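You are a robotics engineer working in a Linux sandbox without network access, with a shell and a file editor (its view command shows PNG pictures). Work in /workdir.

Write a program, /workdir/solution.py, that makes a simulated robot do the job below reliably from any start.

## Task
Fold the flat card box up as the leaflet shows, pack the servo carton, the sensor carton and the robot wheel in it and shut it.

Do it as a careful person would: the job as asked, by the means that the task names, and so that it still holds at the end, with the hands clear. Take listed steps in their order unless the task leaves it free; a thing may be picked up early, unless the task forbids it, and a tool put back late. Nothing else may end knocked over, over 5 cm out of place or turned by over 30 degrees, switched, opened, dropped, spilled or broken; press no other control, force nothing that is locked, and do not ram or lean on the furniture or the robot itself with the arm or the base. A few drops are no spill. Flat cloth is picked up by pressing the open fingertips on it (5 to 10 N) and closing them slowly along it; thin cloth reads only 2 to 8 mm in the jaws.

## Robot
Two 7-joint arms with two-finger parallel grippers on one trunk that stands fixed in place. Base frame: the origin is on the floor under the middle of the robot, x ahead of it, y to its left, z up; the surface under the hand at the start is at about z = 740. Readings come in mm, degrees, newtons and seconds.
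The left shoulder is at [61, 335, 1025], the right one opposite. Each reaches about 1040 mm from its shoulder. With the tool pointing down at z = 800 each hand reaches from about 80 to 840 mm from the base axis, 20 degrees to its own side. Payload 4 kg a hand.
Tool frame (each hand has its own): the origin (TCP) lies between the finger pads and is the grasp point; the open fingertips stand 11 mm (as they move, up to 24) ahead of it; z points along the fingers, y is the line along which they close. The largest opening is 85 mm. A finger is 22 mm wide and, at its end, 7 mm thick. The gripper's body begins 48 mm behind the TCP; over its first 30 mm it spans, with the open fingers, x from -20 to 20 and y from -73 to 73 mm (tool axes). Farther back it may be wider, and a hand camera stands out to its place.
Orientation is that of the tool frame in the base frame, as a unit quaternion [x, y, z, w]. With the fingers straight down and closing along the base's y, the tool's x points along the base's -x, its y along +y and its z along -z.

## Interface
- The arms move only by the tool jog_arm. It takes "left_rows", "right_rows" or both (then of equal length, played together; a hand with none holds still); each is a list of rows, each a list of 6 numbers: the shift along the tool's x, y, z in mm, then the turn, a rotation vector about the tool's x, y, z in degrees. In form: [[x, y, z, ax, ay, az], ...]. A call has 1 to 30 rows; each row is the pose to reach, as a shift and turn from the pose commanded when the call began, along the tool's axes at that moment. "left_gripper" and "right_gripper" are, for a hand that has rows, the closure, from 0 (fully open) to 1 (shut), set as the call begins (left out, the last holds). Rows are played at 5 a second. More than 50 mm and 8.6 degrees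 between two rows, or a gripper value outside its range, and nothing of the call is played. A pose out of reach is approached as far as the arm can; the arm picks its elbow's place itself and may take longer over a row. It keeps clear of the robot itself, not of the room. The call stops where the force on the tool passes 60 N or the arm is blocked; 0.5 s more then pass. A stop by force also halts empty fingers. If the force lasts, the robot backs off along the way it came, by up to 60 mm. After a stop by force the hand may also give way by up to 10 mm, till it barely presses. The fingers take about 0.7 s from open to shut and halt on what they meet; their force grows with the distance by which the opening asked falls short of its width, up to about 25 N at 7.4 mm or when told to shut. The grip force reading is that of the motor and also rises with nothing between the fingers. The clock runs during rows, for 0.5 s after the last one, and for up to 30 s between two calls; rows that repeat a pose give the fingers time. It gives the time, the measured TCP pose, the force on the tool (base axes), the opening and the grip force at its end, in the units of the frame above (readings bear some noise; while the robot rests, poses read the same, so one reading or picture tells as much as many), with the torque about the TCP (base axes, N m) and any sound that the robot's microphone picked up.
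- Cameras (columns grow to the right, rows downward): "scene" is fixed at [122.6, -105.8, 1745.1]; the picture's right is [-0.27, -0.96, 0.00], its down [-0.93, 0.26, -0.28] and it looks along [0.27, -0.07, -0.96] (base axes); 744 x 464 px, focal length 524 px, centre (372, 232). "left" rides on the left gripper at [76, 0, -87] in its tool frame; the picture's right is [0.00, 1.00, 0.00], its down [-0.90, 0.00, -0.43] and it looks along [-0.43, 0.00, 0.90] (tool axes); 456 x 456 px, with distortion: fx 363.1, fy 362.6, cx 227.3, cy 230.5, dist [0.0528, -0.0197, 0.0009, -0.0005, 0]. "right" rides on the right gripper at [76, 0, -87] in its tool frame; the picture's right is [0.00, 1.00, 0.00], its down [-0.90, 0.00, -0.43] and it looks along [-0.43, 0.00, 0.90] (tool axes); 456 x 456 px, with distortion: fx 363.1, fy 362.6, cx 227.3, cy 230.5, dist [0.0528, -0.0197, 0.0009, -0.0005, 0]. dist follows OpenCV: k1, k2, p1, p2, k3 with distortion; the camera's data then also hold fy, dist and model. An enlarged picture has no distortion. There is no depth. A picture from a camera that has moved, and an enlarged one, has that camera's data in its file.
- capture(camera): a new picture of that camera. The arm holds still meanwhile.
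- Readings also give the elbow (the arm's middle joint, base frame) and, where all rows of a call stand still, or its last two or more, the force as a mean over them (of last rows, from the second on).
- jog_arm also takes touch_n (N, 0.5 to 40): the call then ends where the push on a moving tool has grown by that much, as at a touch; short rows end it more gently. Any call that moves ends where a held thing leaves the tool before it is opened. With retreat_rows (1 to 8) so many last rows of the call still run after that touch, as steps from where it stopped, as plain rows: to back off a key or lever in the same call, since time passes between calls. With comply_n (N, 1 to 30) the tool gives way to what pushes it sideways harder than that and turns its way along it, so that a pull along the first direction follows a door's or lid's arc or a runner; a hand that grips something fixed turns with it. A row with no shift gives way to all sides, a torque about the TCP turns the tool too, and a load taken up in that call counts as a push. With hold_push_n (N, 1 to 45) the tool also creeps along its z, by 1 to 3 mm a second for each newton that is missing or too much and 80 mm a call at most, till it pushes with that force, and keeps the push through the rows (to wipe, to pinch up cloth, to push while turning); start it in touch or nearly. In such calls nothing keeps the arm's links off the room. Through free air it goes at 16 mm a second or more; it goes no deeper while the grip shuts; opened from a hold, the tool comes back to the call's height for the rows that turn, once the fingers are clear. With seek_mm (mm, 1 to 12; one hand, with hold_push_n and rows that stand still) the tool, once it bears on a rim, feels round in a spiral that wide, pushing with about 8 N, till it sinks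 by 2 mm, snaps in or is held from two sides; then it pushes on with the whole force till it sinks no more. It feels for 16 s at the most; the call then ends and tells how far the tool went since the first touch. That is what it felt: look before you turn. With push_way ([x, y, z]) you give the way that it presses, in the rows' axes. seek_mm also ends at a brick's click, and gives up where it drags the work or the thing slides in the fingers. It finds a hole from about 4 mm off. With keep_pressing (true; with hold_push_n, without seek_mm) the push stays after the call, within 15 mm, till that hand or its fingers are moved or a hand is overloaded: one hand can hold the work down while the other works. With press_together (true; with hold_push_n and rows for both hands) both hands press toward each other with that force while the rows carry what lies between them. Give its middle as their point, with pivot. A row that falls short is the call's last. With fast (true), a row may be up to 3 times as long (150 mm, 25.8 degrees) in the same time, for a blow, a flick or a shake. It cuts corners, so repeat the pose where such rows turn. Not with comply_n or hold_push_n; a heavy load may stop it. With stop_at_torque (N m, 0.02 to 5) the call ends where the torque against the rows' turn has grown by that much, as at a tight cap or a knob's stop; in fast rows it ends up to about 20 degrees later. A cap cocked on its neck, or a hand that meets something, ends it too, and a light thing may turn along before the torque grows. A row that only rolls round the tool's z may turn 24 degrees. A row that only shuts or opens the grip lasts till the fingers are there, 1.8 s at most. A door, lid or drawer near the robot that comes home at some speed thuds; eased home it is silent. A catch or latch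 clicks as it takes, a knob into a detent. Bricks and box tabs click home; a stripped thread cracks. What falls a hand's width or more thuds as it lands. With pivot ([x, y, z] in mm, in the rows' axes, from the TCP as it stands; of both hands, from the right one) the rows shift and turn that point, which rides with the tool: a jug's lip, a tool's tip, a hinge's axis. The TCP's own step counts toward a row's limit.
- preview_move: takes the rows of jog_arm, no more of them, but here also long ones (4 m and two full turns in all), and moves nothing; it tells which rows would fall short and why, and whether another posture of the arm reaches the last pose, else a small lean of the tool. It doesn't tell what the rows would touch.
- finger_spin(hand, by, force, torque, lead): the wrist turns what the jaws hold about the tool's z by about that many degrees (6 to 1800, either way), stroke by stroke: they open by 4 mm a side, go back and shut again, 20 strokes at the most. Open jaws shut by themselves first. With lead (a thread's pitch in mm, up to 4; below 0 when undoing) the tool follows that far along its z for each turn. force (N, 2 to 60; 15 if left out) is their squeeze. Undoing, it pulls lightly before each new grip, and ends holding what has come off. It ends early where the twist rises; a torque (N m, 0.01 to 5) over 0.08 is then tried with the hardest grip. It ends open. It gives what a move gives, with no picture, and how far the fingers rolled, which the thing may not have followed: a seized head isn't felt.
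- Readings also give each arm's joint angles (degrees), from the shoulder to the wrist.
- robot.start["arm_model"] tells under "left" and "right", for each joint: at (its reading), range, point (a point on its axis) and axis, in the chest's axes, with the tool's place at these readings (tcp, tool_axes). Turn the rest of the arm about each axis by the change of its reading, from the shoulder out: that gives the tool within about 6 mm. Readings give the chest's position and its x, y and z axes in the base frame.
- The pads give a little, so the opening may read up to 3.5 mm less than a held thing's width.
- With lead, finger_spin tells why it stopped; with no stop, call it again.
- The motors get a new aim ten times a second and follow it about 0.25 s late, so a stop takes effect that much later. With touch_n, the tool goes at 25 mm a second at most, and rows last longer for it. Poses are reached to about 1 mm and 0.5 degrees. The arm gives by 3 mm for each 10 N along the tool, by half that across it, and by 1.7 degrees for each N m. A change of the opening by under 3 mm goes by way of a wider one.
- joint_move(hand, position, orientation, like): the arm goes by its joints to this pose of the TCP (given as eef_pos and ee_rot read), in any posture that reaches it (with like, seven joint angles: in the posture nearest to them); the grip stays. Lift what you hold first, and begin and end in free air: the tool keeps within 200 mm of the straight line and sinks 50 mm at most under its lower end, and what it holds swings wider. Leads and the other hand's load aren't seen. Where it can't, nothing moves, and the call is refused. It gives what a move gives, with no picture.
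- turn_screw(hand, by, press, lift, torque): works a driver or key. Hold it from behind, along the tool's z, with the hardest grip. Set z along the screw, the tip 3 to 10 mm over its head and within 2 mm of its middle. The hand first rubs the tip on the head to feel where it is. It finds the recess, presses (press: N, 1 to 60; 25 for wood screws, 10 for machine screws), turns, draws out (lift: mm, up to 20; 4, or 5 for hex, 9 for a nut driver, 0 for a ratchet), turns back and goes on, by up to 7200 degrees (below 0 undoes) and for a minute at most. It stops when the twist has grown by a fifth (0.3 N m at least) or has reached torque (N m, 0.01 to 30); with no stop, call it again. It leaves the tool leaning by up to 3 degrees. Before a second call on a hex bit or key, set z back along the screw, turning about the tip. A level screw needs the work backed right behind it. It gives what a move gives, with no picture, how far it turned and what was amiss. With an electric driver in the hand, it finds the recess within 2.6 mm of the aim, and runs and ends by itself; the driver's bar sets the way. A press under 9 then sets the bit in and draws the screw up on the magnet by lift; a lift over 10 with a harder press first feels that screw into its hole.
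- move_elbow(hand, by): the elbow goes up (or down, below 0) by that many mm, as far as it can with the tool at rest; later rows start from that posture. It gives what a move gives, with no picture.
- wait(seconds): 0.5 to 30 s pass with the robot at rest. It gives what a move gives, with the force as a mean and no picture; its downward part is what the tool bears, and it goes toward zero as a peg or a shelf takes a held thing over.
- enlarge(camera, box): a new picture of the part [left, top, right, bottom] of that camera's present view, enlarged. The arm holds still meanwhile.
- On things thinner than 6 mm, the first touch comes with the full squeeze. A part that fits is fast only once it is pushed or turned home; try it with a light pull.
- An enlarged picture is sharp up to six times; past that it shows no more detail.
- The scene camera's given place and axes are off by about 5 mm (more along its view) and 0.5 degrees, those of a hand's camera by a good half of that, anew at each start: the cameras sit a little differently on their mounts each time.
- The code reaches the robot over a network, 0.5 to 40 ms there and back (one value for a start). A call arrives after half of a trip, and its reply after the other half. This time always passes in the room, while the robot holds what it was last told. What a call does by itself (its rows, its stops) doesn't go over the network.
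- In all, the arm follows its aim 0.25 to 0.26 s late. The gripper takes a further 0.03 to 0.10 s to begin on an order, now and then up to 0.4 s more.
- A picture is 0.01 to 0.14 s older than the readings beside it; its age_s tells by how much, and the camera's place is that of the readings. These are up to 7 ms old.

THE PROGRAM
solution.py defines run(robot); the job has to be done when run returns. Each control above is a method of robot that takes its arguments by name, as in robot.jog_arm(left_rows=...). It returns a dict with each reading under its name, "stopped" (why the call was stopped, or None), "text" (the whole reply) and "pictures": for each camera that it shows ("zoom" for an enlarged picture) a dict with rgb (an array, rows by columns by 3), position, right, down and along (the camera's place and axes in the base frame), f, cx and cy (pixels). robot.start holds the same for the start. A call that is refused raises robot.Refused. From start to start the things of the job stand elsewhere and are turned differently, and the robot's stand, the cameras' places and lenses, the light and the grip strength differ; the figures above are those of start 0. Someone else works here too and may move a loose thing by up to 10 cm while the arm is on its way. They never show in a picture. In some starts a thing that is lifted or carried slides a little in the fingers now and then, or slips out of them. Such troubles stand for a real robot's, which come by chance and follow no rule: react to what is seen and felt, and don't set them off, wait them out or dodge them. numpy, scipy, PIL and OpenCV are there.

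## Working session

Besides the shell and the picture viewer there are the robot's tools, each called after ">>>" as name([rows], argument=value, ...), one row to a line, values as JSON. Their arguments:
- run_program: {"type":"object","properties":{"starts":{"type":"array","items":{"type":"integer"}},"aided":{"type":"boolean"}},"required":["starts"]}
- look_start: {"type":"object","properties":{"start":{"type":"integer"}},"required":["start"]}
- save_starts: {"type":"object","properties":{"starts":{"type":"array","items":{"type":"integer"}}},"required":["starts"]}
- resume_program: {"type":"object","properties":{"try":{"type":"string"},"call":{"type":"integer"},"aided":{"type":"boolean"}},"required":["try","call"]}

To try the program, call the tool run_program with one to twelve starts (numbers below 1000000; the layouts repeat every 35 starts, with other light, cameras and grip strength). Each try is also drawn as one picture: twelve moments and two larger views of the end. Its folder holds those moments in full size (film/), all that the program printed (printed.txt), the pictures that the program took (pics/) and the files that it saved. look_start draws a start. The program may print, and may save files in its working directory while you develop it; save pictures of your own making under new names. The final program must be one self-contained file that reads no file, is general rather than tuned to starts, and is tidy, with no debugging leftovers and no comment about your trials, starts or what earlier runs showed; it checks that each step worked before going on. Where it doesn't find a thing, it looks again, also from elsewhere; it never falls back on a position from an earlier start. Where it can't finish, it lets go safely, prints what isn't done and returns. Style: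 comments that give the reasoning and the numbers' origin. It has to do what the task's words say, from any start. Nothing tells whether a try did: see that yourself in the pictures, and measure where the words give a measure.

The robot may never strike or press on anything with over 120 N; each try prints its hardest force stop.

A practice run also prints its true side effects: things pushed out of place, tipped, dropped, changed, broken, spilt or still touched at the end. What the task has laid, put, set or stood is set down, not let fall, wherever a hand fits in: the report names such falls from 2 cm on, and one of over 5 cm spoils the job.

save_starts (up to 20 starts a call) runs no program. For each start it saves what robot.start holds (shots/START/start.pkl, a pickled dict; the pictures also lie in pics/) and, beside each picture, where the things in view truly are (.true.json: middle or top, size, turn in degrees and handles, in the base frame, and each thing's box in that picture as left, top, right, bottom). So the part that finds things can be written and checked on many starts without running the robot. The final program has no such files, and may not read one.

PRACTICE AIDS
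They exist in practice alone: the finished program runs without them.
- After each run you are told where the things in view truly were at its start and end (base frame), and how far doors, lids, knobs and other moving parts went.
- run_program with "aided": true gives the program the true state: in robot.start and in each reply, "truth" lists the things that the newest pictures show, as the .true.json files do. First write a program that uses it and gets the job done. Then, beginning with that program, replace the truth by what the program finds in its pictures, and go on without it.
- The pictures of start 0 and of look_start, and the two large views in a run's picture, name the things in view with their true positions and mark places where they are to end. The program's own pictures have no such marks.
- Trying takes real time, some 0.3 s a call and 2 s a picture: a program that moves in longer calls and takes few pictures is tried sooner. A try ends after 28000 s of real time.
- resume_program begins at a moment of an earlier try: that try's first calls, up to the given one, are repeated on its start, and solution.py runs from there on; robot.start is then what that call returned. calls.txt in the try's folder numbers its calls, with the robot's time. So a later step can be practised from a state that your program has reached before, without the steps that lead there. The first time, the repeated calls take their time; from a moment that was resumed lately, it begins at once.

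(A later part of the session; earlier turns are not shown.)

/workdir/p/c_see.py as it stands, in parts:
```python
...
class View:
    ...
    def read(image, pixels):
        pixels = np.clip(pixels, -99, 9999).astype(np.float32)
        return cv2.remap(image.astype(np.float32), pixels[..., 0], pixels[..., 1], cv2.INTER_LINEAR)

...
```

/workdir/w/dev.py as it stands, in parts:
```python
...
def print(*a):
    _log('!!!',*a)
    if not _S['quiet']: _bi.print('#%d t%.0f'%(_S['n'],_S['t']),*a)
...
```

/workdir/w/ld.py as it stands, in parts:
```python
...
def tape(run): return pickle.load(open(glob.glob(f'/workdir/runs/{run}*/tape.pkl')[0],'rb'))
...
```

```bash
cd /workdir && cat p/e_plan.py p/f_scene.py
```

```text
# ---------------------------------------------------------------- where to work and to set things down

BLANK_MIDDLE = (0.0, 60.0)
BLANK_RIM = np.concatenate([samples[::2, 0, :2] for samples in EDGE_SAMPLES.values()] + FLAT_BLANK)
SLIDE_SPREAD = 110.0  # fingertips this far from the middle are on card however the blank is turned

# Places of the box frame that the folding needs. Wrists: (x, y, height) at each hand's extremes.
WRISTS = {"left": [(165, 0, 334), (-150, -100, 356), (0, -420, 255), (150, 215, 334), (-60, 0, 334),
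                   (55, 205, 534), (0, 110, 500)],
          "right": [(-165, 0, 334), (-116, 0, 534), (150, 100, 356), (-150, 215, 334), (0, 350, 334),
                    (0, 295, 277)]}
PRESSED = [(75, 65), (-75, 65), (75, -65), (-75, -65), (0, -120), (55, 215), (-55, 215)]
LIFTED_EDGES = [(144.7, 0), (-144.7, 0), (0, -FRONT_EDGE), (131.7, 215), (-131.7, 215), (0, 332.5)]
# The far hand's camera reaches 258 mm out, but 100 mm up, where the leaflet has leaned 45 mm back.
HAND_ROOM = [(-215, -45), (-215, 45), (-202, 170), (-202, 260), (-180, -110), (-180, 110), (0, 380)]
FINGER_ROOM = [rectangle(-172, 172, -16, 16), rectangle(-160, 160, 199, 231), rectangle(-16, 16, -222, 360)]

# Outline of the gripper's body and camera in the tool's (x, y), from the task's figures.
HAND_OUTLINE = [(20, 73), (-20, 73), (-20, -73), (20, -73), (-48, 0), (70, 48), (70, -48), (100, 25), (100, -25)]
FINGER_THICKNESS = 13.0
GRASP_SLACK = 14.0  # the jaws open this much wider than a part: five times the error of sight
GRASP_YAWS = (-170, 110)  # the left hand can turn its camera through these without unwinding its wrist


def part_outline(name, pose=(0, 0, 0)):
    length, width, _ = PARTS[name]
    if name == WHEEL:
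        return placed(heading(np.arange(0, 360, 20)).T * length / 2, pose)
    return placed(edge_samples(rectangle(-length / 2, length / 2, -width / 2, width / 2), 8.0)[:, 0, :2], pose)


def jaws_outline(name, pose=(0, 0, 0)):
    """What the open fingers cover when they take a part across its width."""
    half = (PARTS[name][1] + GRASP_SLACK) / 2 + FINGER_THICKNESS
    return placed(rectangle(-TIP_HALF, TIP_HALF, -half, half), pose)


class Table:
    """Maps of the table: how far each cell lies inside its edges, and how far from foreign things."""

    def __init__(self, views, box, parts):
        own = box.outlines() + [np.insert(part_outline(name, pose), 2, TABLE_Z + z, axis=1)
                                for name, pose in parts.items() for z in np.linspace(0, PARTS[name][2], 4)]
        green, bare = np.zeros(MAP_SHAPE, np.uint8), np.zeros(MAP_SHAPE, bool)
        for view in views:
            green |= view.from_above(view.table) > 0.9
            # Shrinking each view's free part keeps thin leads on the map though the views differ a little.
            free = view.table | cv2.dilate(view.silhouette(own), np.ones((13, 13), np.uint8))
            bare |= view.from_above(cv2.erode(free, np.ones((5, 5), np.uint8))) > 0.9
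        _, labels, stats, _ = cv2.connectedComponentsWithStats(cv2.morphologyEx(green, cv2.MORPH_OPEN, np.ones((3, 3), np.uint8)))
        cells = MAP_POINTS[(labels > 0) & (stats[labels, cv2.CC_STAT_AREA] > 300)]
        if not len(cells):
            raise Snag("the table is not in sight")
        top = on_map([cv2.convexHull(cells.astype(np.float32))[:, 0]])  # the hull spans what covers it
        self.inside = distance_to(~top) - distance_to(top)
        foreign = cv2.morphologyEx(((self.inside > 20) & ~bare).astype(np.uint8), cv2.MORPH_OPEN, np.ones((3, 3), np.uint8))
        # A wall with a ledge stands behind the table, so its back 80 mm are out of bounds too.
        back = (self.inside < 80) & (np.gradient(cv2.blur(self.inside, (5, 5)), CELL, axis=1) < -0.6)
        blocked = (foreign > 0) | back
        self.room = distance_to(blocked | (np.linalg.norm(MAP_POINTS, axis=2) < 60))  # with the robot's own column
        # Up to this x the left hand can turn any way: its outline reaches 103 mm from its axis.
        self.aisle = MAP_POINTS[blocked & (MAP_POINTS[..., 1] > -250)][:, 0].min(initial=900) - 110

    def work_flaws(self, poses, arms):
        """By how many mm in all the box at these poses misses what the folding needs."""
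        flaws = excess(20 - read_map(self.inside, placed(PRESSED, poses)))
        flaws += excess(5 - read_map(self.room, placed(HAND_ROOM, poses))) * 3
        flaws += excess(20 - read_map(self.room, placed(BLANK_RIM[::12], poses)))
        # A finger lifts an edge from the table's level, so the table's own edge must not be just there.
        inside = read_map(self.inside, placed(LIFTED_EDGES, poses))
        flaws += excess(np.minimum(14 - inside, inside + 18))
        for name, wrists in WRISTS.items():
            wrists, shoulder = np.array(wrists, float), arms[name].shoulder
            span = np.hypot(np.linalg.norm(placed(wrists[:, :2], poses) - shoulder[:2], axis=-1), TABLE_Z + wrists[:, 2] - shoulder[2])
            flaws += excess(REACH[0] - span) + excess(span - REACH[1])
        return flaws

    def work_places(self, arms):
        """Poses for the box, best first: square to the robot, its floor midway between the shoulders."""
        poses = np.stack(np.meshgrid(np.arange(320, 580, 6.0), np.arange(-60, 90, 6.0), np.arange(140, 221, 4.0)), -1).reshape(-1, 3)
        # The flaws at nearby poses count too, as the blank is slid only to within a few mm.
        flaws = sum(self.work_flaws(poses + (dx, dy, 0), arms) for dx, dy in ((6, 0), (-6, 0), (0, 6), (0, -6))) / 4
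        cost = flaws + 0.3 * abs(poses[:, 2] - 180) + 0.05 * abs(poses[:, 1] - 10) + 0.02 * abs(poses[:, 0] - 400)
        chosen = []
        for pose in poses[np.argsort(cost)[:600]]:
            if all(np.linalg.norm(pose[:2] - other[:2]) > 15 for other in chosen):
                chosen.append(pose)
        return chosen

    def slide_step(self, pose, goal):
        """The next stretch of a slide: the poses on it, and the two fingertips' places on the blank."""
        def middle(of):
            return placed([BLANK_MIDDLE], of)[0]

        shift, spin = middle(goal) - middle(pose), wrap(goal[2] - pose[2])
        most = min(1, 40 / max(abs(spin), 1), 250 / max(np.linalg.norm(shift), 1))
        least_room = min(20, read_map(self.room, placed(BLANK_RIM, pose)).min())
        options = []
        for share in most * vec(1, 0.6, 0.3, 0):
            # The fingertips stay side by side as seen from the robot, one for each arm.
            tips = BLANK_MIDDLE + np.outer((1, -1), heading(90 - spin * share / 2 - pose[2])) * SLIDE_SPREAD
            for detour in range(0 if share else 40, 200, 10):  # toward the robot, away from the leaflet
                along = np.linspace(0, 1, 12)[:, None]
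                yaws = pose[2] + spin * share * along
                middles = middle(pose) + (shift * share - (detour, 0)) * along
                poses = np.hstack([placed([np.negative(BLANK_MIDDLE)], np.hstack([middles, yaws]))[:, 0], yaws])
                flaw = excess(least_room - read_map(self.room, placed(BLANK_RIM, poses)).min(axis=1))
                flaw += excess(25 - read_map(self.inside, placed(tips, poses)).min(axis=1))
                options.append((10 * flaw + detour + 200 * (1 - share / most), poses, tips))
        return min(options, key=lambda option: option[0])[1:]

    def swept(self, pose, goal):
        """Distance to all that the blank passes over on its way, and that the fingers need there."""
        outlines = [placed(outline, goal) for outline in FLAT_BLANK + FINGER_ROOM]
        for _ in range(12):
            poses, _ = self.slide_step(pose, goal)
            outlines += [placed(outline, pose) for pose in poses for outline in FLAT_BLANK]
            pose = poses[-1]
            if np.allclose(pose[:2], goal[:2], atol=1) and abs(wrap(pose[2] - goal[2])) < 1:
                break
        return distance_to(cv2.morphologyEx(on_map(outlines).astype(np.uint8), cv2.MORPH_CLOSE, np.ones((5, 5), np.uint8)) > 0)

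    def grasp_flaws(self, name, poses, parts):
        """By how many mm the hand, at a part (x, y, yaw of the camera), comes too near other things."""
        others = distance_to(on_map([part_outline(other, pose) for other, pose in parts.items() if other != name]))
        jaws = jaws_outline(name)
        flaws = excess(8 - read_map(others, placed(np.concatenate([jaws, jaws * (1, 0.75)]), poses)))
        for share in (0, 0.33, 0.67):  # and on its way out to the aisle
            on_way = np.array(poses, float)
            on_way[..., 0] -= share * np.maximum(on_way[..., 0] - self.aisle, 0)
            flaws += excess(12 - read_map(self.room, placed(HAND_OUTLINE, on_way)))
        return flaws

    def best_grasp(self, name, parts):
        """The camera's yaw for taking a part across its width, and that grasp's flaws."""
        x, y, yaw = parts[name]
        yaws = np.arange(-150.0, 91, 15) if name == WHEEL else wrap(vec(yaw, yaw + 180))
        poses = np.array([(x, y, yaw) for yaw in yaws if GRASP_YAWS[0] <= yaw <= GRASP_YAWS[1]])
        flaws = self.grasp_flaws(name, poses, parts)
        best = np.argmin(flaws + 0.01 * abs(abs(poses[:, 2]) - 90))  # it is packed at a yaw of +-90
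        return poses[best, 2], flaws[best]

    def parking(self, name, parts, swept, shoulder, yaw=0.0):
        """A pose for a part that is clear of the blank and can be taken again, and its flaws."""
        cells = MAP_POINTS[::2, ::2][((self.inside > 28) & (swept > 28) & (self.room > 28))[::2, ::2]]
        cells = cells[np.linalg.norm(cells - shoulder[:2], axis=1) < REACH[1] + 30]
        if not len(cells):
            return None, np.inf
        poses = np.concatenate([np.insert(cells, 2, angle, axis=1) for angle in range(-150, 91, 30)])
        taken = distance_to(on_map([outline(other, pose) for other, pose in parts.items() if other != name
                                    for outline in (part_outline, jaws_outline)]))
        rim = placed(part_outline(name), poses)
        flaws = self.grasp_flaws(name, poses, parts)
        for distances, margin in ((self.inside, 12), (swept, 20), (self.room, 12), (taken, 8)):
            flaws += np.maximum(margin - read_map(distances, rim).min(axis=1), 0) * 2
        # Filling the room from its far left leaves most for the next part. The table's very edge,
        # the arm's full stretch and a long turn from the grasp's yaw are second best.
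        span = np.linalg.norm(poses[:, :2] - shoulder[:2], axis=1)
        best = np.argmin(flaws - 0.01 * (poses[:, 0] + poses[:, 1]) + 0.05 * np.maximum(span - 670, 0)
                         + 0.04 * np.maximum(65 - read_map(self.inside, poses), 0) + 0.003 * abs(poses[:, 2] - yaw))
        return poses[best], flaws[best]

    def next_in_the_way(self, parts, swept):
        """Of the parts that the blank or the fingers would meet, the one that is easiest to take."""
        names = [name for name, pose in parts.items() if read_map(swept, part_outline(name, pose)).min() < 12]
        return min(names, key=lambda name: self.best_grasp(name, parts)[1], default=None)

    def choose_work_place(self, pose, parts, arms):
        """The best of the work places that leave room for the parts."""
        options = []
        for goal in self.work_places(arms)[:8]:
            swept, after, flaws = self.swept(pose, goal), dict(parts), self.work_flaws(goal, arms)
            for _ in parts:
                name = self.next_in_the_way(after, swept)
                if name and flaws < np.inf:
                    after[name], flaw = self.parking(name, after, swept, arms["left"].shoulder)
                    flaws += flaw
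                    if after[name] is None:
                        break
            options.append((flaws + 2 * len(options), goal))
            if flaws < 4:
                break
        return min(options, key=lambda option: option[0])[1]


# ---------------------------------------------------------------- keeping track of things

LOOK_HEIGHT = 254.0      # TCP over the table: clear of the open box, and half the blank fills a picture
LOOKOUT_HEIGHT = 410.0   # from here two pictures cover the table's width
# (hand, x, y, yaw of its camera). Each camera looks from two sides, which shows its mount's error.
LOOKOUTS = [("right", 330, -300, 180), ("left", 330, 150, 180), ("right", 450, -350, -90), ("left", 450, 130, 90)]
MORE_LOOKOUTS = [("left", 480, 150, 0), ("left", 420, 100, -90), ("left", 400, 0, 180)]
GOOD_FIT = 0.6     # least share of the box's border that a fit must explain
PART_MISFIT = 4.5  # a part's blob fits within 3.5 mm, other things of its colour are off by 6 or more


class Scene:
    """What is known of the table, the box and the parts, and the looks that keep it up to date."""

    def __init__(self, arms):
        self.arms = arms
        self.box = self.table = None
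        self.parts = {}

    def look_from(self, name, x, y, yaw):
        self.arms.swing(name, Spot(vec(x, y, TABLE_Z + LOOKOUT_HEIGHT), pointing_down(heading(yaw))))
        self.arms.stay(name, width=OPENING)
        return self.arms.view(name)

    def survey(self):
        """Find the blank and the parts, and map the table."""
        views = [self.look_from(*lookout) for lookout in LOOKOUTS]
        for lookout in [None] + MORE_LOOKOUTS:
            if lookout:
                views.append(self.look_from(*lookout))
            self.box = Box(search_box(views, FLAT_BLANK, range(-180, 180, 3))[0])
            if fit_box(self.box, views, calibrate=True) > GOOD_FIT and self.note_parts(views) == set(PARTS):
                self.table = Table(views, self.box, self.parts)
                return
        raise Snag("the blank or a part is not in sight")

    def note_parts(self, views):
        """Take up the poses of the parts that these views show, and give their names."""
        seen = set()
        for name in PARTS:
            spots = [spot for view in views for spot in spot_part(view, name)]
            pose, misfit = min(spots, key=lambda spot: spot[1], default=(None, np.inf))
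            if misfit < PART_MISFIT:
                self.parts[name] = pose
                seen.add(name)
        return seen

    def search_part(self, name):
        for lookout in LOOKOUTS[1::2] + MORE_LOOKOUTS:
            if name in self.note_parts([self.look_from(*lookout)]):
                return
        raise Snag(f"the {name} is not in sight")

    def look(self, *goals):
        """Measure the box's place, and the creases named in goals, from where the hands are.

        Each goal is a set of angles that has just been worked toward; how far it has come is
        judged first, since a fit only finds what is near its start.
        """
        box, views = self.box, [self.arms.view(name) for name in self.arms.hands]
        known = dict(box.state)

        def measure():
            for goal in goals:
                stages = {share: {name: known[name] + share * (angle - known[name]) for name, angle in goal.items()}
                          for share in np.linspace(1, 0, 11)}
                # Card hidden against card shows no difference; a little weight then favours the goal.
                box.state.update(stages[max(stages, key=lambda share: agreement(box, views, stages[share]) + 150 * share)])
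            return fit_box(box, views, list(dict.fromkeys(name for goal in goals for name in goal))) > GOOD_FIT

        def search():
            box.state.update(known, x=0, y=0, yaw=0)
            pose, _ = search_box(views, [outline[:, :2] for outline in box.outlines()], known["yaw"] + np.arange(-60, 61, 3))
            box.state.update(zip(("x", "y", "yaw"), pose))
            return measure()

        if not (measure() or search()):
            views += [self.look_from(*lookout) for lookout in LOOKOUTS]
            if not search():
                box.state.update(known)
                raise Snag("the box is not in sight")
        self.note_parts(views)
        return views
```

```bash
cd /workdir && cat p/g_carry.py p/i_run.py; cat w/dev.py; cat w/mk.sh; cat w/ld.py; ls w runs
```

```text
# ---------------------------------------------------------------- carrying the parts

GRIP_HEIGHT = 29.0  # TCP over what a part lies on: the fingertips stay 7 mm above that
CARRY_CLEARANCE = 35.0  # a part is carried just over the others, so a slip is only a short fall
# Places on the box's floor. The wings come down at x = +-80 and the flap at y = -68, and there has
# to be room for a finger on both sides of each part.
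SLOTS = {"servo carton": (-34, -30), "sensor carton": (38, -28), WHEEL: (0, 38)}


class Carrier:
    """The left hand's work with the parts. A grasp is a pose (x, y, yaw of the hand's camera)."""

    def __init__(self, scene):
        self.scene, self.arms, self.hand = scene, scene.arms, scene.arms["left"]

    def at(self, grasp, height):
        place = vec(grasp[0], grasp[1], TABLE_Z + height)
        return Spot(place, self.hand.upright(place, grasp[2]))

    def here(self):
        return vec(*self.hand.aim[0][:2], self.hand.camera_yaw)

    def in_aisle(self, grasp):
        """The hand comes to things beside the leaflet straight from the front, and leaves so too."""
        return vec(min(grasp[0], self.scene.table.aisle), *grasp[1:])

    def withdraw(self):
        self.arms.lift(HOVER)
        self.arms.move(left=[self.at(self.in_aisle(self.here()), LOOK_HEIGHT)])

    def sees(self, name):
        self.arms.stay("left", width=OPENING)
        return name in self.scene.note_parts([self.arms.view("left")])

    def holds(self, name):
        return abs(self.hand.width - PARTS[name][1]) < 5  # the pads give by up to 3.5 mm

    def planned_grasp(self, name):
        return vec(*self.scene.parts[name][:2], self.scene.table.best_grasp(name, self.scene.parts)[0])

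    def approach(self, name):
        """Come over a part and see it there, since it may have been moved; gives the grasp."""
        for _ in range(3):
            grasp = self.planned_grasp(name)
            self.withdraw()
            if self.arms["right"].aim[0][1] > grasp[1] - 180:  # the other hand would be in the way
                self.scene.look_from(*LOOKOUTS[2])
            self.arms.swing("left", self.at(self.in_aisle(grasp), LOOK_HEIGHT))
            self.arms.move(width=OPENING, left=[self.at(grasp, HOVER)])
            if not self.sees(name):
                self.withdraw()
                self.scene.search_part(name)
                continue
            x, y, yaw = self.scene.parts[name]
            twist = 0 if name == WHEEL else wrap(2 * (yaw - grasp[2])) / 2
            if np.hypot(x - grasp[0], y - grasp[1]) < 20 and abs(twist) < 15:
                return vec(x, y, grasp[2] + twist)
        raise Snag(f"the {name} is not where it was seen")

    def take(self, name, grasp):
        self.arms.move(width=PARTS[name][1] + GRASP_SLACK, left=[self.at(grasp, GRIP_HEIGHT + 40)])
        if self.arms.move(touch=4, left=[self.at(grasp, GRIP_HEIGHT)]):
            raise Snag(f"the fingers met something beside the {name}")
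        self.arms.stay("left", width=0, dwell=0.8)
        if not self.holds(name):
            raise Snag(f"the fingers missed the {name}")

    def carry(self, name, start, goal):
        corners = [start, self.in_aisle(start), self.in_aisle(goal), goal]
        route = np.concatenate([np.linspace(a, b, int(np.ceil(np.linalg.norm((b - a) * (1, 1, 5)) / 30)) + 1)[1:]
                                for a, b in zip(corners, corners[1:])])
        route = np.vstack([start, route])
        # Within 90 mm of raised card the part goes 14 mm over it, which allows for some sliding.
        edges = self.scene.box.edges()[:, 0]
        near = np.linalg.norm(route[:, None, :2] - edges[:, :2], axis=2) < 90
        clearance = np.maximum(np.where(near, edges[:, 2] - TABLE_Z + 14, 0).max(axis=1), CARRY_CLEARANCE)
        self.arms.move(speed=160, carrying=True, left=[self.at(grasp, GRIP_HEIGHT + z) for grasp, z in zip(route, clearance)])
        if not self.holds(name):
            raise Snag(f"the {name} has slipped out")

    def set_down(self, name, grasp):
        self.arms.move(touch=3, carrying=True, left=[self.at(grasp, GRIP_HEIGHT - 6)])
        if self.hand.pose[0][2] > TABLE_Z + GRIP_HEIGHT + 18:
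            raise Snag(f"the {name} has met something on its way down")

    def bring(self, name, choose_goal):
        """Take a part and set it down at choose_goal(grasp); if that fails, put it back."""
        try:
            grasp = self.approach(name)
            goal = choose_goal(grasp)
            self.take(name, grasp)
            try:
                self.carry(name, grasp, goal)
                self.set_down(name, goal)
            except Snag:
                if self.holds(name):
                    self.carry(name, vec(*self.here()[:2], goal[2] + wrap(self.here()[2] - goal[2])), grasp)
                    self.set_down(name, grasp)
                raise
        finally:
            self.arms.stay("left", width=min(max(self.hand.width, PARTS[name][1]) + 10, OPENING), dwell=0.4)
            self.arms.lift(HOVER)
            seen = self.sees(name)
            self.withdraw()
        if not seen or np.linalg.norm(self.scene.parts[name][:2] - goal[:2]) > 12:
            raise Snag(f"the {name} does not lie where it should")

    def park(self, name, swept):
        def choose_goal(grasp):
            goal, _ = self.scene.table.parking(name, self.scene.parts, swept, self.hand.shoulder, grasp[2])
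            if goal is None:
                raise Snag(f"there is no room for the {name}")
            return goal

        self.bring(name, choose_goal)

    def pack(self, name):
        """The fingers close across the box, so a carton's long side lies from front to back."""
        def choose_goal(grasp):
            yaws = wrap(self.scene.box.pose[2] + vec(90, -90))
            yaw = min(yaws, key=lambda yaw: abs(yaw - grasp[2]) + 360 * (yaw > GRASP_YAWS[1]))
            return vec(*placed([SLOTS[name]], self.scene.box.pose)[0], yaw)

        self.bring(name, choose_goal)


# ---------------------------------------------------------------- the job

GOES = 4  # at each step


def place_blank(scene, carrier, folder):
    """Bring the blank to where it can be folded, and the parts out of its way."""
    table = scene.table
    goal = table.choose_work_place(scene.box.pose, scene.parts, scene.arms)
    for _ in range(18):  # a half turn takes five slides, and each part may have to move
        pose = scene.box.pose
        swept = table.swept(pose, goal)
        name = table.next_in_the_way(scene.parts, swept)
        if name:
            carrier.park(name, swept)
        elif np.linalg.norm(pose[:2] - goal[:2]) > 8 or abs(wrap(pose[2] - goal[2])) > 3:
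            folder.slide(*table.slide_step(pose, goal))
        else:
            folder.calibrate()
            if np.linalg.norm(scene.box.pose[:2] - goal[:2]) < 15:
                return
    raise Snag("the blank does not come to its place")


def persist(what, step):
    """Try a step until it works; gives False if it never does."""
    for _ in range(GOES):
        try:
            step()
            return True
        except Snag as snag:
            print(f"Trying to {what}: {snag}.")
    return False


def run(robot):
    arms = Arms(robot)
    scene = Scene(arms)
    carrier, folder = Carrier(scene), Folder(scene)
    steps = [("find the blank and the parts", scene.survey),
             ("place the blank", partial(place_blank, scene, carrier, folder)),
             ("fold the sides up", folder.fold_sides),
             ("fold the ears in", folder.fold_ears),
             ("square the sides", folder.square_sides),
             ("roll the front wall over", folder.roll_front),
             ("lock the inner wall", folder.lock_front),
             ("raise the back wall", folder.raise_back),
             ("fold the wings in", folder.fold_wings),
             ("fold the flap in", folder.fold_flap),
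             ("set the tray on its floor", folder.lower_tray),
             *[(f"pack the {name}", partial(carrier.pack, name)) for name in PARTS],
             ("shut the lid", folder.shut_lid)]
    while steps and persist(*steps[0]):
        steps.pop(0)
    persist("take the hands away", partial(arms.lift, HOVER))
    print("Not done: " + "; ".join(what for what, _ in steps) + "." if steps else "The box is folded, packed and shut.")

# ---- dev only
import pickle as _pk, traceback as _tb, sys as _sys, builtins as _bi, time as _tm
np.set_printoptions(precision=1,suppress=True,linewidth=250)
_LOG=open('log.txt','w'); _S={'n':0,'truth':{},'quiet':bool(_RESUME),'scene':None,'t':0}
def _log(*a):
    if not _S['quiet']: _bi.print(*a,file=_LOG,flush=True)
def print(*a):
    _log('!!!',*a)
    if not _S['quiet']: _bi.print('#%d t%.0f'%(_S['n'],_S['t']),*a)
_NM={'left':'far','right':'near'}
def _name(k):
    w=k[14:].replace('lid wing','wing').replace('lid flap','flap').split(); return ' '.join(_NM.get(x,x) for x in w)
_sh=lambda k:''.join(w[0] for w in k.split())+('' if ' ' in k else k[1:3])
def _ang():
    T=_S['truth']; d={_name(k):t['now'] for k,t in T.items() if k.startswith('flat card box ') and 'now' in t}
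    if 'flat card box' in T: d['tilt']=T['flat card box']['tilt']
    return d
def _tpose():
    b=_S['truth'].get('flat card box')
    if not b: return None
    t=b['tilt'] if _ang().get('back wall',0)>5 else 0
    return vec(*(vec(*b['centre'][:2])-heading(b['yaw']+90)*81.5*(1-np.cos(np.radians(t)))),b['yaw'])
class _Tape:
    def __init__(s,robot):
        s.r=robot; s.Refused=robot.Refused; s.log=[]; s.old=[]; s.start=robot.start; s.last={}
        if _RESUME:
            st,old=_pk.load(open('/workdir/runs/%s/tape.pkl'%_RESUME[0],'rb')); s.start=st; s.old=old[:_RESUME[1]]
        for t in s.start.get('truth',[]): _S['truth'][t['name']]=t
    def __getattr__(s,name):
        def f(**k):
            i=len(s.log)
            if i<len(s.old):
                if s.old[i][0]!=name: _bi.print('TAPE MISMATCH',i+1,s.old[i][0],name)
                r=s.old[i][2]
                if i==len(s.old)-1: _S['quiet']=False
            else:
                try: r=getattr(s.r,name)(**k)
                except s.Refused as e: r=e
            s.log.append((name,k,r if isinstance(r,dict) else str(r))); _S['n']=len(s.log)
            if not isinstance(r,dict): _log('REFUSED',name,r); raise s.Refused(str(r))
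            for t in r.get('truth',[]): _S['truth'][t['name']]=t
            if name!='capture': s.note(name,k,r)
            return r
        return f
    def note(s,name,k,r):
        fr=_sys._getframe(2); who=[]
        while fr:
            n=fr.f_code.co_name
            if n not in('call','play','move','lead','through','jaws','<lambda>','__enter__','__exit__','action','work','persist','run','_run') and len(who)<2 and not n.startswith('<'): who.append(n)
            fr=fr.f_back
        _S['t']=r['time']; out=['#%d t%.0f %s'%(_S['n'],r['time'],'<'.join(who))]
        sc=_S['scene']; p=sc.box.pose if sc and sc.box else None
        B,O=(turn((0,0,1),p[2]),vec(p[0],p[1],740)) if p is not None else (np.eye(3),vec(0,0,740))
        for h in('left','right'):
            if h+'_rows' in k or k.get('hand')==h:
                R=Rotation.from_quat(r[h+'_ee_rot']).as_matrix(); F=np.array(r.get(h+'_mean force',r[h+'_ft_force']))
                out.append('%s%s F%s w%.0f'%(h[0].upper(),B.T@(np.array(r[h+'_eef_pos'])+24*R[:,2]-O),B.T@F,r[h+'_gripper_width']))
                if name=='joint_move': out.append(str(np.round(r[h+'_joint angles']).astype(int)))
        a={n:round(v) for n,v in _ang().items()}
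        out+=['%s %d'%(_sh(n),v) for n,v in a.items() if v!=s.last.get(n,0)]; s.last=a
        tp=_tpose()
        if tp is not None and p is not None and np.abs(np.r_[tp[:2]-p[:2],wrap(tp[2]-p[2])]).max()>2: out.append('box%s'%np.r_[B[:2,:2].T@(tp[:2]-p[:2]),wrap(tp[2]-p[2])])
        out+=[l[:140] for l in r['text'].split('\n') if not l.startswith(('time','chest','left_','right_','left joints','right joints','truth','stops so far'))]
        _log(*out)
def _report(tag):
    sc=_S['scene']; b=sc.box
    if b is None: return
    a=_ang(); tp=_tpose(); T=_S['truth']
    err=np.r_[b.axes[:2,:2].T@(b.pose[:2]-tp[:2]),wrap(b.pose[2]-tp[2])] if tp is not None else ''
    _log('==',tag,'pose',b.pose,'err',err,'q',_S.get('q'),' '.join('%s %.0f/%.0f'%(_sh(n),b.state[n],a.get(n,np.nan)) for n in b.state if n not in('x','y','yaw') and (abs(b.state[n])>1 or abs(a.get(n,0))>1.5)),
         *['%s%s'%(n[:3],p[:2]-T[n]['centre'][:2]) for n,p in sc.parts.items() if n in T and np.abs(p[:2]-T[n]['centre'][:2]).max()>2.5])
def _after(cls,m):
    f=getattr(cls,m)
    def g(self,*a,**k):
        _S['scene']=self if cls is Scene else self.scene
        try: return f(self,*a,**k)
        finally: _report(m)
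    g.__name__='_run'; g.__code__=g.__code__.replace(co_name='_run'); setattr(cls,m,g)
for _c,_m in((Scene,'survey'),(Scene,'look'),(Folder,'calibrate'),(Carrier,'sees')): _after(_c,_m)
_fit=fit_box
def fit_box(*a,**k):
    q=_fit(*a,**k); _S['q']=round(q,2); return q
_persist=persist
def persist(what,step):
    _log('#####',what)
    if _STOP and what.startswith(_STOP): raise SystemExit
    return _persist(what,step)
_run=run
def run(robot):
    t=_Tape(robot)
    try: _run(t)
    except SystemExit: pass
    except Exception: _bi.print(_tb.format_exc()[-900:]); _log(_tb.format_exc())
    finally: _pk.dump((t.start,t.log),open('tape.pkl','wb')); _log('cpu',_tm.process_time())
#!/bin/bash
# mk.sh final | mk.sh dev [STOP-prefix [TRY CALL]]
cd /workdir
if [ "$1" = final ]; then cat p/*.py > solution.py; else
if [ -n "$3" ]; then R="_RESUME=('$3',$4)"; else R="_RESUME=None"; fi
(cat p/*.py; echo; echo $R; echo "_STOP='$2'"; cat w/dev.py) > solution.py; fi
python3 -c "import ast;ast.parse(open('solution.py').read())"; python3 -m pyflakes solution.py 2>/dev/null | head
import sys,pickle,glob
exec(''.join(open(f).read() for f in sorted(glob.glob('/workdir/p/*.py'))))
np.set_printoptions(precision=1,suppress=True,linewidth=200)
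def tape(run): return pickle.load(open(glob.glob(f'/workdir/runs/{run}*/tape.pkl')[0],'rb'))
def pic(log,n):
    k=log[n-1][1]['camera']; return log[n-1][2]['pictures'][k],k
def view(log,n): p,c=pic(log,n); return View(p,c,np.zeros(6))
def show(log,ns,f='/workdir/w/m.png',cols=4,masks=False):
    ims=[]
    for n in ns:
        im=np.ascontiguousarray(pic(log,n)[0]['rgb'][...,::-1]).copy(); cv2.putText(im,str(n),(5,20),0,0.6,(0,0,255),2); ims.append(im)
        if masks:
            v=view(log,n); m=np.zeros_like(im); m[v.table]=(60,110,60); m[v.card]=(70,130,160)
            for k,c in zip(PARTS,((255,80,0),(0,0,255),(0,255,255))): m[v.tints[k]>.2]=np.array(c)//2; m[v.tints[k]>1]=c
            ims.append(m)
    cols=min(cols,len(ims))
    while len(ims)%cols: ims.append(ims[0]*0)
    cv2.imwrite(f,np.vstack([np.hstack(ims[i:i+cols]) for i in range(0,len(ims),cols)]))
runs:
003_start0
004_start3
005_start3
006_start10
007_start2
008_start2
009_start2
010_start2
011_start2
012_start2
013_start2
014_start2
015_start2
016_start2
017_start2
018_start2
019_start2
020_start2
021_start2
022_start2
023_start2
024_start2
025_start2
026_start2
027_start2
028_start2
029_start2
030_start2
031_start2
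032_start2
033_start2
034_start2
035_start2
036_start2
037_start2
038_start2
039_start2
040_start2
041_start2
042_start2
043_start17
043_start33
043_start4
043_start5
044_start17
044_start2
045_start17
045_start2
045_start33
045_start5

w:
col.py
comp.py
dev.py
e1.py
e2.py
e3.py
e4.py
e5.py
e6.py
e7.py
e8.py
e9.py
ex.py
geo.py
geo2.py
items.pkl
lay.py
ld.py
leaf.png
lib.py
m.png
mk.sh
mont.py
o00.png
o01.png
o02.png
o03.png
o04.png
o05.png
o06.png
o07.png
o08.png
o09.png
o10.png
o11.png
o12.png
o13.png
o14.png
o15.png
o16.png
o17.png
o18.png
o19.png
o20.png
o21.png
o22.png
o23.png
o24.png
o25.png
o26.png
o27.png
o28.png
o29.png
o30.png
o31.png
o32.png
o33.png
o34.png
ortho.png
ortho.py
ortho_raw.png
s1.py
sheet0.png
sheet1.png
sheet2.png
sub.py
tape.py
tp.py
tq.py
tv.py
```

```bash
cd /workdir && grep -n -A60 "##### place" runs/045_start5/log.txt | cut -c1-220 | head -5; grep -E "^==|^!!!|^#####" runs/045_start5/log.txt | cut -c1-150 | head -70
```

```text
11:##### place the blank
12-#13 t54 withdraw<approach L[-87.7 382.4 229. ] F[-0.   0.2  0.6] w85
13-#14 t66 swing<approach L[-209.1  333.7  230. ] F[ 0.4  0.1 -0.3] w85 [ 19   9 -24 108   4  64 102]
14-#15 t67 approach<bring L[-211.   334.9  117.5] F[-0.  -0.3 -0.4] w85
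15-#16 t68 stay<sees L[-210.8  335.   117.7] F[-0.3 -0.1  0.3] w85
##### find the blank and the parts
== survey pose [ 446.8 -262.2  -13.6] err [-0.2 -0.3  0.4] q 1.0 
##### place the blank
== sees pose [ 446.8 -262.2  -13.6] err [-0.2 -0.3  0.4] q 1.0 
== sees pose [ 446.8 -262.2  -13.6] err [-0.2 -0.3  0.4] q 1.0 
== sees pose [ 446.8 -262.2  -13.6] err [-0.2 -0.3  0.4] q 1.0 
== sees pose [ 446.8 -262.2  -13.6] err [-0.2 -0.3  0.4] q 1.0 
== sees pose [ 446.8 -262.2  -13.6] err [-0.2 -0.3  0.4] q 1.0 
== sees pose [ 446.8 -262.2  -13.6] err [-0.2 -0.3  0.4] q 1.0 
== look pose [ 446.8 -262.9  -13.6] err [-0.  -0.9  0.4] q 1.0 
== look pose [ 369.7 -229.2  -27.8] err [-1.  -0.8  0.2] q 1.0 
== look pose [ 370.  -229.3  -27.8] err [-0.8 -0.7  0.2] q 1.0 
== look pose [ 328.6 -192.9  -47.3] err [-1.1 -1.  -0.3] q 1.0 
== look pose [ 329.  -193.1  -47.2] err [-0.6 -0.8 -0.2] q 1.0 
== look pose [ 287.4 -155.   -67.7] err [-0.2 -0.5  0.3] q 1.0 
== look pose [ 287.3 -154.9  -67.7] err [-0.4 -0.6  0.3] q 1.0 
== look pose [280.5 -98.6 -99.3] err [ 0.7 -0.4 -0.3] q 1.0 
== look pose [280.5 -98.8 -99.3] err [ 0.9 -0.4 -0.3] q 1.0  rob[-1.5 -3.5]
== look pose [ 300.   -42.3 -129.6] err [ 0.8 -0.6  0.4] q 1.0  rob[-1.5 -3.5]
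== look pose [ 299.7  -42.2 -129.6] err [ 1.  -0.8  0.4] q 1.0 
== look pose [ 338.5    1.5 -151.3] err [ 0.6  0.2 -0.3] q 1.0 
== look pose [ 338.1    1.7 -151.3] err [ 0.9 -0.2 -0.3] q 1.0 
== look pose [ 358.8   11.9 -160.6] err [0.2 0.1 0.4] q 1.0 
== look pose [ 358.5   11.7 -160.6] err [0.6 0.1 0.4] q 1.0 
== look pose [ 373.3   12.  -166.3] err [ 0.9  0.8 -0.3] q 1.0 
== look pose [ 373.3   11.9 -166.3] err [ 0.9  0.9 -0.3] q 1.0 
== look pose [ 378.9   12.1 -168.2] err [ 0.1 -0.1 -0.2] q 1.0 
== look pose [ 378.8   12.  -168.2] err [ 0.2 -0.  -0.2] q 1.0 
== look pose [ 385.5   12.1 -170.8] err [ 0.5 -0.1  0.2] q 1.0 
== look pose [ 385.4   12.2 -170.8] err [ 0.6 -0.3  0.2] q 1.0 
== look pose [ 386.4   12.  -171.4] err [ 0.6 -0.1 -0.4] q 1.0 
== look pose [ 386.3   12.1 -171.4] err [ 0.7 -0.2 -0.4] q 1.0 
== look pose [ 389.9   11.5 -172.5] err [ 0.2  0.4 -0.5] q 1.0 
== look pose [ 389.7   11.3 -172.5] err [ 0.4  0.6 -0.5] q 1.0 
== look pose [ 390.6   11.7 -172.9] err [0.4 0.2 0.1] q 1.0 
== look pose [ 390.6   11.6 -173. ] err [0.5 0.3 0. ] q 1.0 
== look pose [ 392.6   12.2 -173.7] err [0.5 0.7 0.3] q 1.0 
== look pose [ 392.4   12.2 -173.8] err [0.7 0.7 0.2] q 1.0 
== look pose [ 396.    12.1 -174.7] err [-0.  -0.1  0.3] q 1.0 
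!!! Trying to place the blank: the blank does not come to its place.
== look pose [ 396.    12.1 -174.7] err [ 0.  -0.1  0.3] q 1.0 
== look pose [ 396.6   12.  -175. ] err [ 0.4 -0.  -0. ] q 1.0 
== look pose [ 396.6   11.8 -175. ] err [ 0.4  0.1 -0. ] q 1.0 
== look pose [ 398.1   12.3 -175.5] err [ 0.9  0.7 -0.5] q 1.0 
== look pose [ 398.3   12.3 -175.5] err [ 0.8  0.6 -0.5] q 1.0 
== look pose [ 400.3   12.2 -176.3] err [ 0.7  0.8 -0.3] q 1.0 
== look pose [ 400.3   12.2 -176.3] err [ 0.7  0.8 -0.3] q 1.0 
== look pose [ 401.9   12.  -176.7] err [ 0.1 -0.1  0.3] q 1.0 
== look pose [ 401.9   12.1 -176.7] err [ 0.1 -0.1  0.3] q 1.0 
== look pose [ 403.6   12.5 -177.5] err [ 0.4  0.5 -0.5] q 1.0 
== look pose [ 403.8   12.5 -177.5] err [ 0.2  0.4 -0.5] q 1.0  rob[-0.7 -2.6]
== calibrate pose [ 404.2   12.9 -177.5] err [-0.2  0.1 -0.5] q 1.0  rob[-0.7 -2.6]
##### fold the sides up
== look pose [ 405.1   13.  -177.7] err [-0.1 -0.   0.3] q 0.99 ns 92/91 nbe -40/-39 nfe -40/-39 fs 89/89 fbe -31/-31 ffe -31/-31
##### fold the ears in
== look pose [ 404.6   12.9 -177.7] err [-0.6  0.1  0.3] q 1.0 ns 81/80 nbe 92/91 nfe 90/90 fs 79/78 fbe 90/91 ffe 91/90
##### square the sides
== look pose [ 404.4   13.8 -177.5] err [-0.4  0.2  0.5] q 0.99 ns 93/92 nbe 92/91 nfe 90/90 fs 90/90 fbe 90/91 ffe 91/90
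##### roll the front wall over
== look pose [ 404.3   13.5 -177.5] err [-0.4 -0.5 -0.5] q 1.0 fw 51/51 wt 50/55 iw 39/32 ns 93/91 nbe 92/91 nfe 90/90 fs 90/90 fbe 90/91 ffe 91/89
##### lock the inner wall
== look pose [ 404.4   13.  -177.4] err [-0.4  0.  -0.4] q 1.0 fw 90/90 wt 89/91 iw 90/88 ns 93/91 nbe 92/91 nfe 90/90 fs 90/90 fbe 90/91 ffe 91/90
##### raise the back wall
== look pose [ 404.4   13.3 -177.4] err [-0.1  0.4 -0.4] q 1.0 fw 90/90 wt 89/90 iw 90/89 bw 35/35 ns 93/91 nbe 92/90 nfe 90/90 fs 90/89 fbe 90/89 ffe
##### fold the wings in
== look pose [ 404.4   13.4 -177.4] err [-0.1  0.4 -0.4] q 1.0 fw 90/90 wt 89/90 iw 90/89 bw 34/35 ns 93/91 nw 101/100 nbe 92/90 nfe 90/90 fs 90/89 fw
##### fold the flap in
== look pose [ 404.2   12.7 -177.4] err [ 0.1  1.  -0.4] q 0.99 fw 90/90 wt 89/90 iw 90/89 bw 34/35 fla 68/68 ns 93/91 nw 101/100 nbe 92/90 nfe 90/90 
##### set the tray on its floor
== look pose [ 404.5   13.4 -177.5] err [ 0.5  0.5 -0.5] q 1.0 fw 90/90 wt 89/90 iw 90/89 bw 37/36 fla 68/68 ns 93/91 nw 101/100 nbe 92/90 nfe 90/90 f
```

```bash
cd /workdir && grep -E "pry" runs/045_start33/log.txt | cut -c1-200 | tail -32; echo; grep -E "pry" runs/045_start17/log.txt | cut -c1-200
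```

```text
#117 t204 pry<bend L[162.6  -0.8   9.9] F[ 0.3 -0.2 -0.3] w0
#118 t205 pry<bend L[161.8  -0.3   0.6] F[0.3 0.1 0.4] w0
#119 t206 pry<bend L[156.4  -1.    0.9] F[11.3 -0.4  1.3] w0
#120 t210 pry<bend L[143.8  -0.9  34.9] F[ 7.4 -0.6  1.4] w0 ns 38
#121 t212 pry<bend L[162.6  -0.    9.9] F[-0.8  0.3 -0.1] w0 ns 15
#131 t234 pry<bend R[-162.    -1.6    8.2] F[ 0.4 -0.7  0.6] w0
#132 t235 pry<bend R[-161.6    0.1    0.4] F[0.8 0.1 1.1] w0
#133 t237 pry<bend R[-154.5   -0.9    0. ] F[-8.9  0.4  0.8] w0
#134 t238 pry<bend R[-154.4   -0.8    0.3] F[-11.   -0.2  -0. ] w0
#135 t241 pry<bend R[-141.1   -0.3   35. ] F[-8.  -0.6  1.4] w0 fs 42
#136 t243 pry<bend R[-160.    -0.8   10.9] F[0.  0.1 0.2] w0 fs 17
#201 t383 pry<roll_front L[   0.3 -209.6    9.6] F[ 1.   0.8 -0.1] w0
#202 t384 pry<roll_front L[  -0.6 -209.3    1. ] F[ 0.7  0.  -0.6] w0
#203 t385 pry<roll_front L[  -0.9 -203.     0.5] F[ -0.8 -12.7   1.2] w0 wt 0
#204 t390 pry<roll_front L[  -1.6 -171.5   72.6] F[-0.4 -0.  -0. ] w0 fw 1 wt -1 iw -1
#205 t393 pry<roll_front L[  -0.5 -209.7   21.9] F[ 0.4 -0.2  0. ] w0
#224 t427 pry<roll_front L[  -1.4 -207.1    8.8] F[-0.2  0.9  0.6] w0
#225 t428 pry<roll_front L[  -1.  -207.9    0. ] F[ 0.4 -0.2 -0.6] w0
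#226 t429 pry<roll_front L[  -0.5 -202.6    0.8] F[ -2.3 -12.7   0.4] w0
#227 t433 pry<roll_front L[  -0.6 -170.9   72. ] F[-0.1 -0.2  0.3] w0
#228 t436 pry<roll_front L[   0.2 -208.8   22.6] F[ 0.6  1.  -0.2] w0
#247 t470 pry<roll_front L[   0.  -208.8    4.9] F[-0.6 -0.2  0.5] w0
#248 t470 pry<roll_front L[  -0.2 -207.9   -1.4] F[-0.2  0.1  0.2] w0
#249 t472 pry<roll_front L[  -0.3 -203.1    0.1] F[ -1.  -12.    0.7] w0 wt 0
#250 t476 pry<roll_front L[  -0.1 -171.1   72.5] F[ 0.1  0.  -0.2] w0 wt -1
#251 t479 pry<roll_front L[   1.1 -209.    22.8] F[-0.3 -0.5 -0.7] w0 wt 0
#270 t513 pry<roll_front L[  -0.  -207.     8.4] F[-0.1 -0.3 -1.1] w0
#271 t514 pry<roll_front L[  -0.1 -207.     0.2] F[ 0.5 -0.  -0.4] w0
#272 t515 pry<roll_front L[  -0.5 -203.2    0.5] F[  0.3 -11.3   0.1] w0 fw 0
#273 t520 pry<roll_front L[  -0.5 -171.8   72.4] F[-0.2 -0.1 -0. ] w0 ffe 89 fw 1
#274 t522 pry<roll_front L[   0.2 -210.6   23.1] F[-0.5  0.1  0.1] w0

#87 t152 pry<bend L[161.8   1.5   4.1] F[ 0.8 -0.3  0.2] w0
#88 t153 pry<bend L[161.1   1.4  -0.1] F[ 1.  -0.7  4.2] w0
#89 t154 pry<bend L[154.9   1.   -0.2] F[9.6 0.8 4.1] w0
#90 t158 pry<bend L[142.5   0.2  34.2] F[9.2 0.2 2.6] w0 ns 40
#91 t160 pry<bend L[161.4  -0.7   9.9] F[ 0.  -0.3 -0.7] w0 ns 17
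#101 t183 pry<bend R[-162.4   -1.2    6.1] F[-0.3 -0.9  2. ] w0
#102 t184 pry<bend R[-161.2   -0.8   -0.2] F[0.8 0.1 0.4] w0
#103 t185 pry<bend R[-155.9   -0.1   -0.1] F[-11.2  -1.2   0.3] w0
#104 t189 pry<bend R[-142.8    0.4   35. ] F[-8.1  0.4  1.2] w0 fs 41
#105 t190 pry<bend R[-161.5   -0.7    9.8] F[-0.3 -0.3 -0.6] w0 fs 18
#170 t333 pry<roll_front L[  -0.2 -208.5    7.9] F[-0.1 -1.1  0.3] w0
#171 t334 pry<roll_front L[   0.3 -208.6   -0.1] F[ 0.4  0.2 -0.1] w0
#172 t335 pry<roll_front L[  -0.1 -202.8    0. ] F[ -0.1 -13.    0.1] w0
#173 t339 pry<roll_front L[  -0.4 -173.7   71.9] F[ 1.1 -3.   0.7] w0 fw 30 wt 12 iw 11
#174 t342 pry<roll_front L[  -1.3 -210.1   22.9] F[ 0.2 -0.3  0.5] w0 fw 10 wt 0 iw 1
#237 t472 pry<bend L[147.8 214.7   8.4] F[-0.1 -0.   0.9] w0
#238 t474 pry<bend L[148.  215.1  -0.1] F[-0.7 -0.6 -0.2] w0
#239 t476 pry<bend L[142.7 215.8  -0.2] F[11.6  2.   0.7] w0
#240 t479 pry<bend L[131.4 215.7  30.4] F[7.6 0.5 0.9] w0 nw 43
#241 t481 pry<bend L[148.3 216.2   8.5] F[ 0.1 -0.2  0.4] w0 nw 18
#251 t503 pry<bend R[-148.2  214.8    8.1] F[ 0.6 -0.7 -0.4] w0
#252 t504 pry<bend R[-148.8  214.9    0.7] F[-0.3 -1.2 -0.2] w0
#253 t506 pry<bend R[-143.   215.4    0.9] F[-10.    0.2   0.1] w0 fw 1
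#254 t509 pry<bend R[-127.2  214.5   27.8] F[-0.1 -0.2  0.3] w0 fw 11
#255 t511 pry<bend R[-149.4  214.7    9. ] F[-0.4  2.7 -0.8] w0
#272 t560 pry<bend R[  0.3 350.7   8.7] F[0.6 0.9 0.2] w0
#273 t561 pry<bend R[ -0.3 349.    0.5] F[ 0.5  0.4 -0.1] w0
#274 t562 pry<bend R[ -1.3 343.6  -0.2] F[ 0.2 11.5  2.1] w0
#275 t566 pry<bend R[ -1.1 332.6  29.7] F[-0.8  6.9  1.8] w0 fla 42
#276 t567 pry<bend R[ -0.8 350.5   8.4] F[-0.2 -0.1  0.5] w0 fla 18
```

```bash
cd /workdir && grep -E "slide" runs/045_start5/log.txt | grep -v -E "swing|lift|hover" | cut -c1-200 | awk 'NR%4==2||NR%4==3' | head -26; python3 - <<'E'
exec(open('/workdir/w/ld.py').read())
st,log=tape('045_start5')
print([ (t['name'],t.get('centre'),t.get('size')) for t in st['truth'] if 'flat card box ' not in t['name']])
E
```

```text
#64 t154 slide<place_blank L[-61.4 151.4   2.5] F[ 0.2 -2.5 17.2] w0 R[ 60.7 -30.7   2.7] F[-1.1 -2.1 19.7] w0
#65 t160 slide<place_blank L[-54.  153.7   2.6] F[ 4.7  0.8 16.4] w0 R[ 83.4 -14.    2.6] F[ 5.8  3.5 15.2] w0 box[72.6 47.9 27.6]
#79 t173 slide<place_blank L[-79.7 132.8  13.4] F[ 0.6  0.9 -0.6] w0 R[ 81.  -12.5  13.3] F[ 0.3 -0.5  0.5] w0
#80 t175 slide<place_blank L[-81.1 133.    2.6] F[ 0.1  1.2 19.9] w0 R[ 81.4 -13.7   2.5] F[ 1.9 -0.6 15.9] w0
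#83 t184 slide<place_blank L[-81.6 133.9  10.7] F[0.2 0.5 1. ] w0 R[ 81.4 -14.2   9.6] F[-0.9 -0.3  0.7] w0 box[42.7 30.8 20.8]
#95 t194 slide<place_blank L[-101.1  102.1   15.9] F[ 0.  -0.3  0.6] w0 R[101.8  16.9  14.4] F[ 0.8 -0.2  0.5] w0
#98 t203 slide<place_blank L[-98.7  98.    2.6] F[ 2.9 -5.6 19.3] w0 R[102.3  22.2   2.6] F[ 2.7  7.5 17.2] w0 box[34.  33.5 20.3]
#99 t204 slide<place_blank L[-101.5  102.3    9.1] F[-0.1  0.2 -0.4] w0 R[101.6  17.4  10.2] F[0.2 0.4 0. ] w0 box[33.  32.5 19.3]
#113 t221 slide<place_blank L[-107.3   58.9    2.3] F[ 2.4 -8.  21.2] w0 R[109.7  59.9   2.3] F[ 3.4  8.5 20.3] w0 box[14.8  6.1  9.7]
#114 t223 slide<place_blank L[-110.2   64.1   10.2] F[1.  0.3 0.4] w0 R[110.4  56.1   9.7] F[-0.5  0.2 -0.2] w0 box[12.9  5.5  8.7]
#128 t239 slide<place_blank L[-90.5   1.6   2.4] F[ 6.7 -7.5 22.2] w0 R[ 95.5 117.1   2.7] F[-2.5  7.3 17.2] w0 nfe 1 box[19.6 -2.3 11.3]
#129 t240 slide<place_blank L[-96.7   6.1  10.3] F[0.5 0.3 0. ] w0 R[ 96.  114.2  10.6] F[-0.6  0.4  0.2] w0 box[16.8 -2.5  9.3]
#143 t257 slide<place_blank L[-47.4 -37.2   2.4] F[ 9.7 -3.8 21.8] w0 R[ 54.9 157.8   2.4] F[-2.7  5.2 17.8] w0 box[49.9 -4.8 19.6]
#144 t258 slide<place_blank L[-55.5 -34.8   9.9] F[1.2 0.3 0.7] w0 R[ 56.  154.6   9.5] F[-0.6 -0.3  0.6] w0 box[46.6 -6.2 18.6]
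#158 t274 slide<place_blank L[-18.9 -47.6   2.3] F[11.1 -1.4 22.2] w0 R[ 23.9 167.3   2.6] F[-5.3  2.4 16. ] w0 box[52.  1. 20.]
#159 t276 slide<place_blank L[-28.1 -46.9  10.9] F[ 0.3 -0.3  0.4] w0 R[ 27.5 166.4   9.8] F[ 0.5 -0.5  0.7] w0 box[51. -0. 19.]
#172 t291 slide<place_blank L[ -9.9 -48.4   2.2] F[11.9 -0.5 22.4] w0 R[ 15.1 167.4   2.6] F[-4.9 -0.3 14.9] w0 box[38. -0. 15.]
#173 t292 slide<place_blank L[-19.3 -48.3  10.5] F[ 0.   0.4 -0.2] w0 R[ 18.6 167.9   8.7] F[-0.2 -0.9  0.1] w0 box[36. -1. 14.]
#186 t305 slide<place_blank L[ -3.5 -49.4   2.4] F[12.3 -0.6 22.8] w0 R[ 10.  167.3   2.6] F[-4.7 -0.2 15.6] w0 box[32.  0. 12.]
#187 t306 slide<place_blank L[-13.  -49.4   9.6] F[0.7 0.  0.3] w0 R[ 13.3 169.4   9.5] F[0.7 1.6 0.4] w0 box[31.  0. 12.]
#200 t319 slide<place_blank L[ -2.3 -49.5   2.4] F[12.  -0.6 23. ] w0 R[  8.2 168.5   2.4] F[-5.4  0.2 15. ] w0 box[25.  0. 10.]
#201 t321 slide<place_blank L[-11.5 -49.   10.2] F[-0.7 -0.5  0.1] w0 R[ 12.4 169.6  10.2] F[ 0.2 -0.4 -0.2] w0 box[24.  0.  9.]
#214 t333 slide<place_blank L[ -0.4 -49.2   2.4] F[12.3 -0.8 22.1] w0 R[  6.5 168.7   2.6] F[-4.6 -1.1 17.8] w0 box[24.  0.  9.]
#215 t335 slide<place_blank L[ -8.8 -49.9  10.1] F[ 1.3 -0.5  0.4] w0 R[  8.3 169.8  10.1] F[-0.7 -0.2  0.6] w0 box[23.  0.  9.]
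#228 t347 slide<place_blank L[  1.4 -49.    2.6] F[12.7 -0.5 23.9] w0 R[  6.2 168.9   2.6] F[-2.9 -2.3 16.1] w0 box[21.  0.  8.]
#229 t349 slide<place_blank L[ -7.  -49.6   9.7] F[-0.4  0.4  0.9] w0 R[  7.8 170.5  10.3] F[-0.1 -0.  -0.4] w0 box[20.  0.  8.]
[('flat card box', [447.0, -262.0, 742.0], [183.0, 163.0, 3.0]), ('servo carton', [321.0, 111.0, 752.0], [58.0, 44.0, 24.0]), ('sensor carton', [409.0, 95.0, 750.0], [62.0, 36.0, 20.0]), ('robot wheel', [548.0, 188.0, 750.0], [55.0, 55.0, 20.0])]
```

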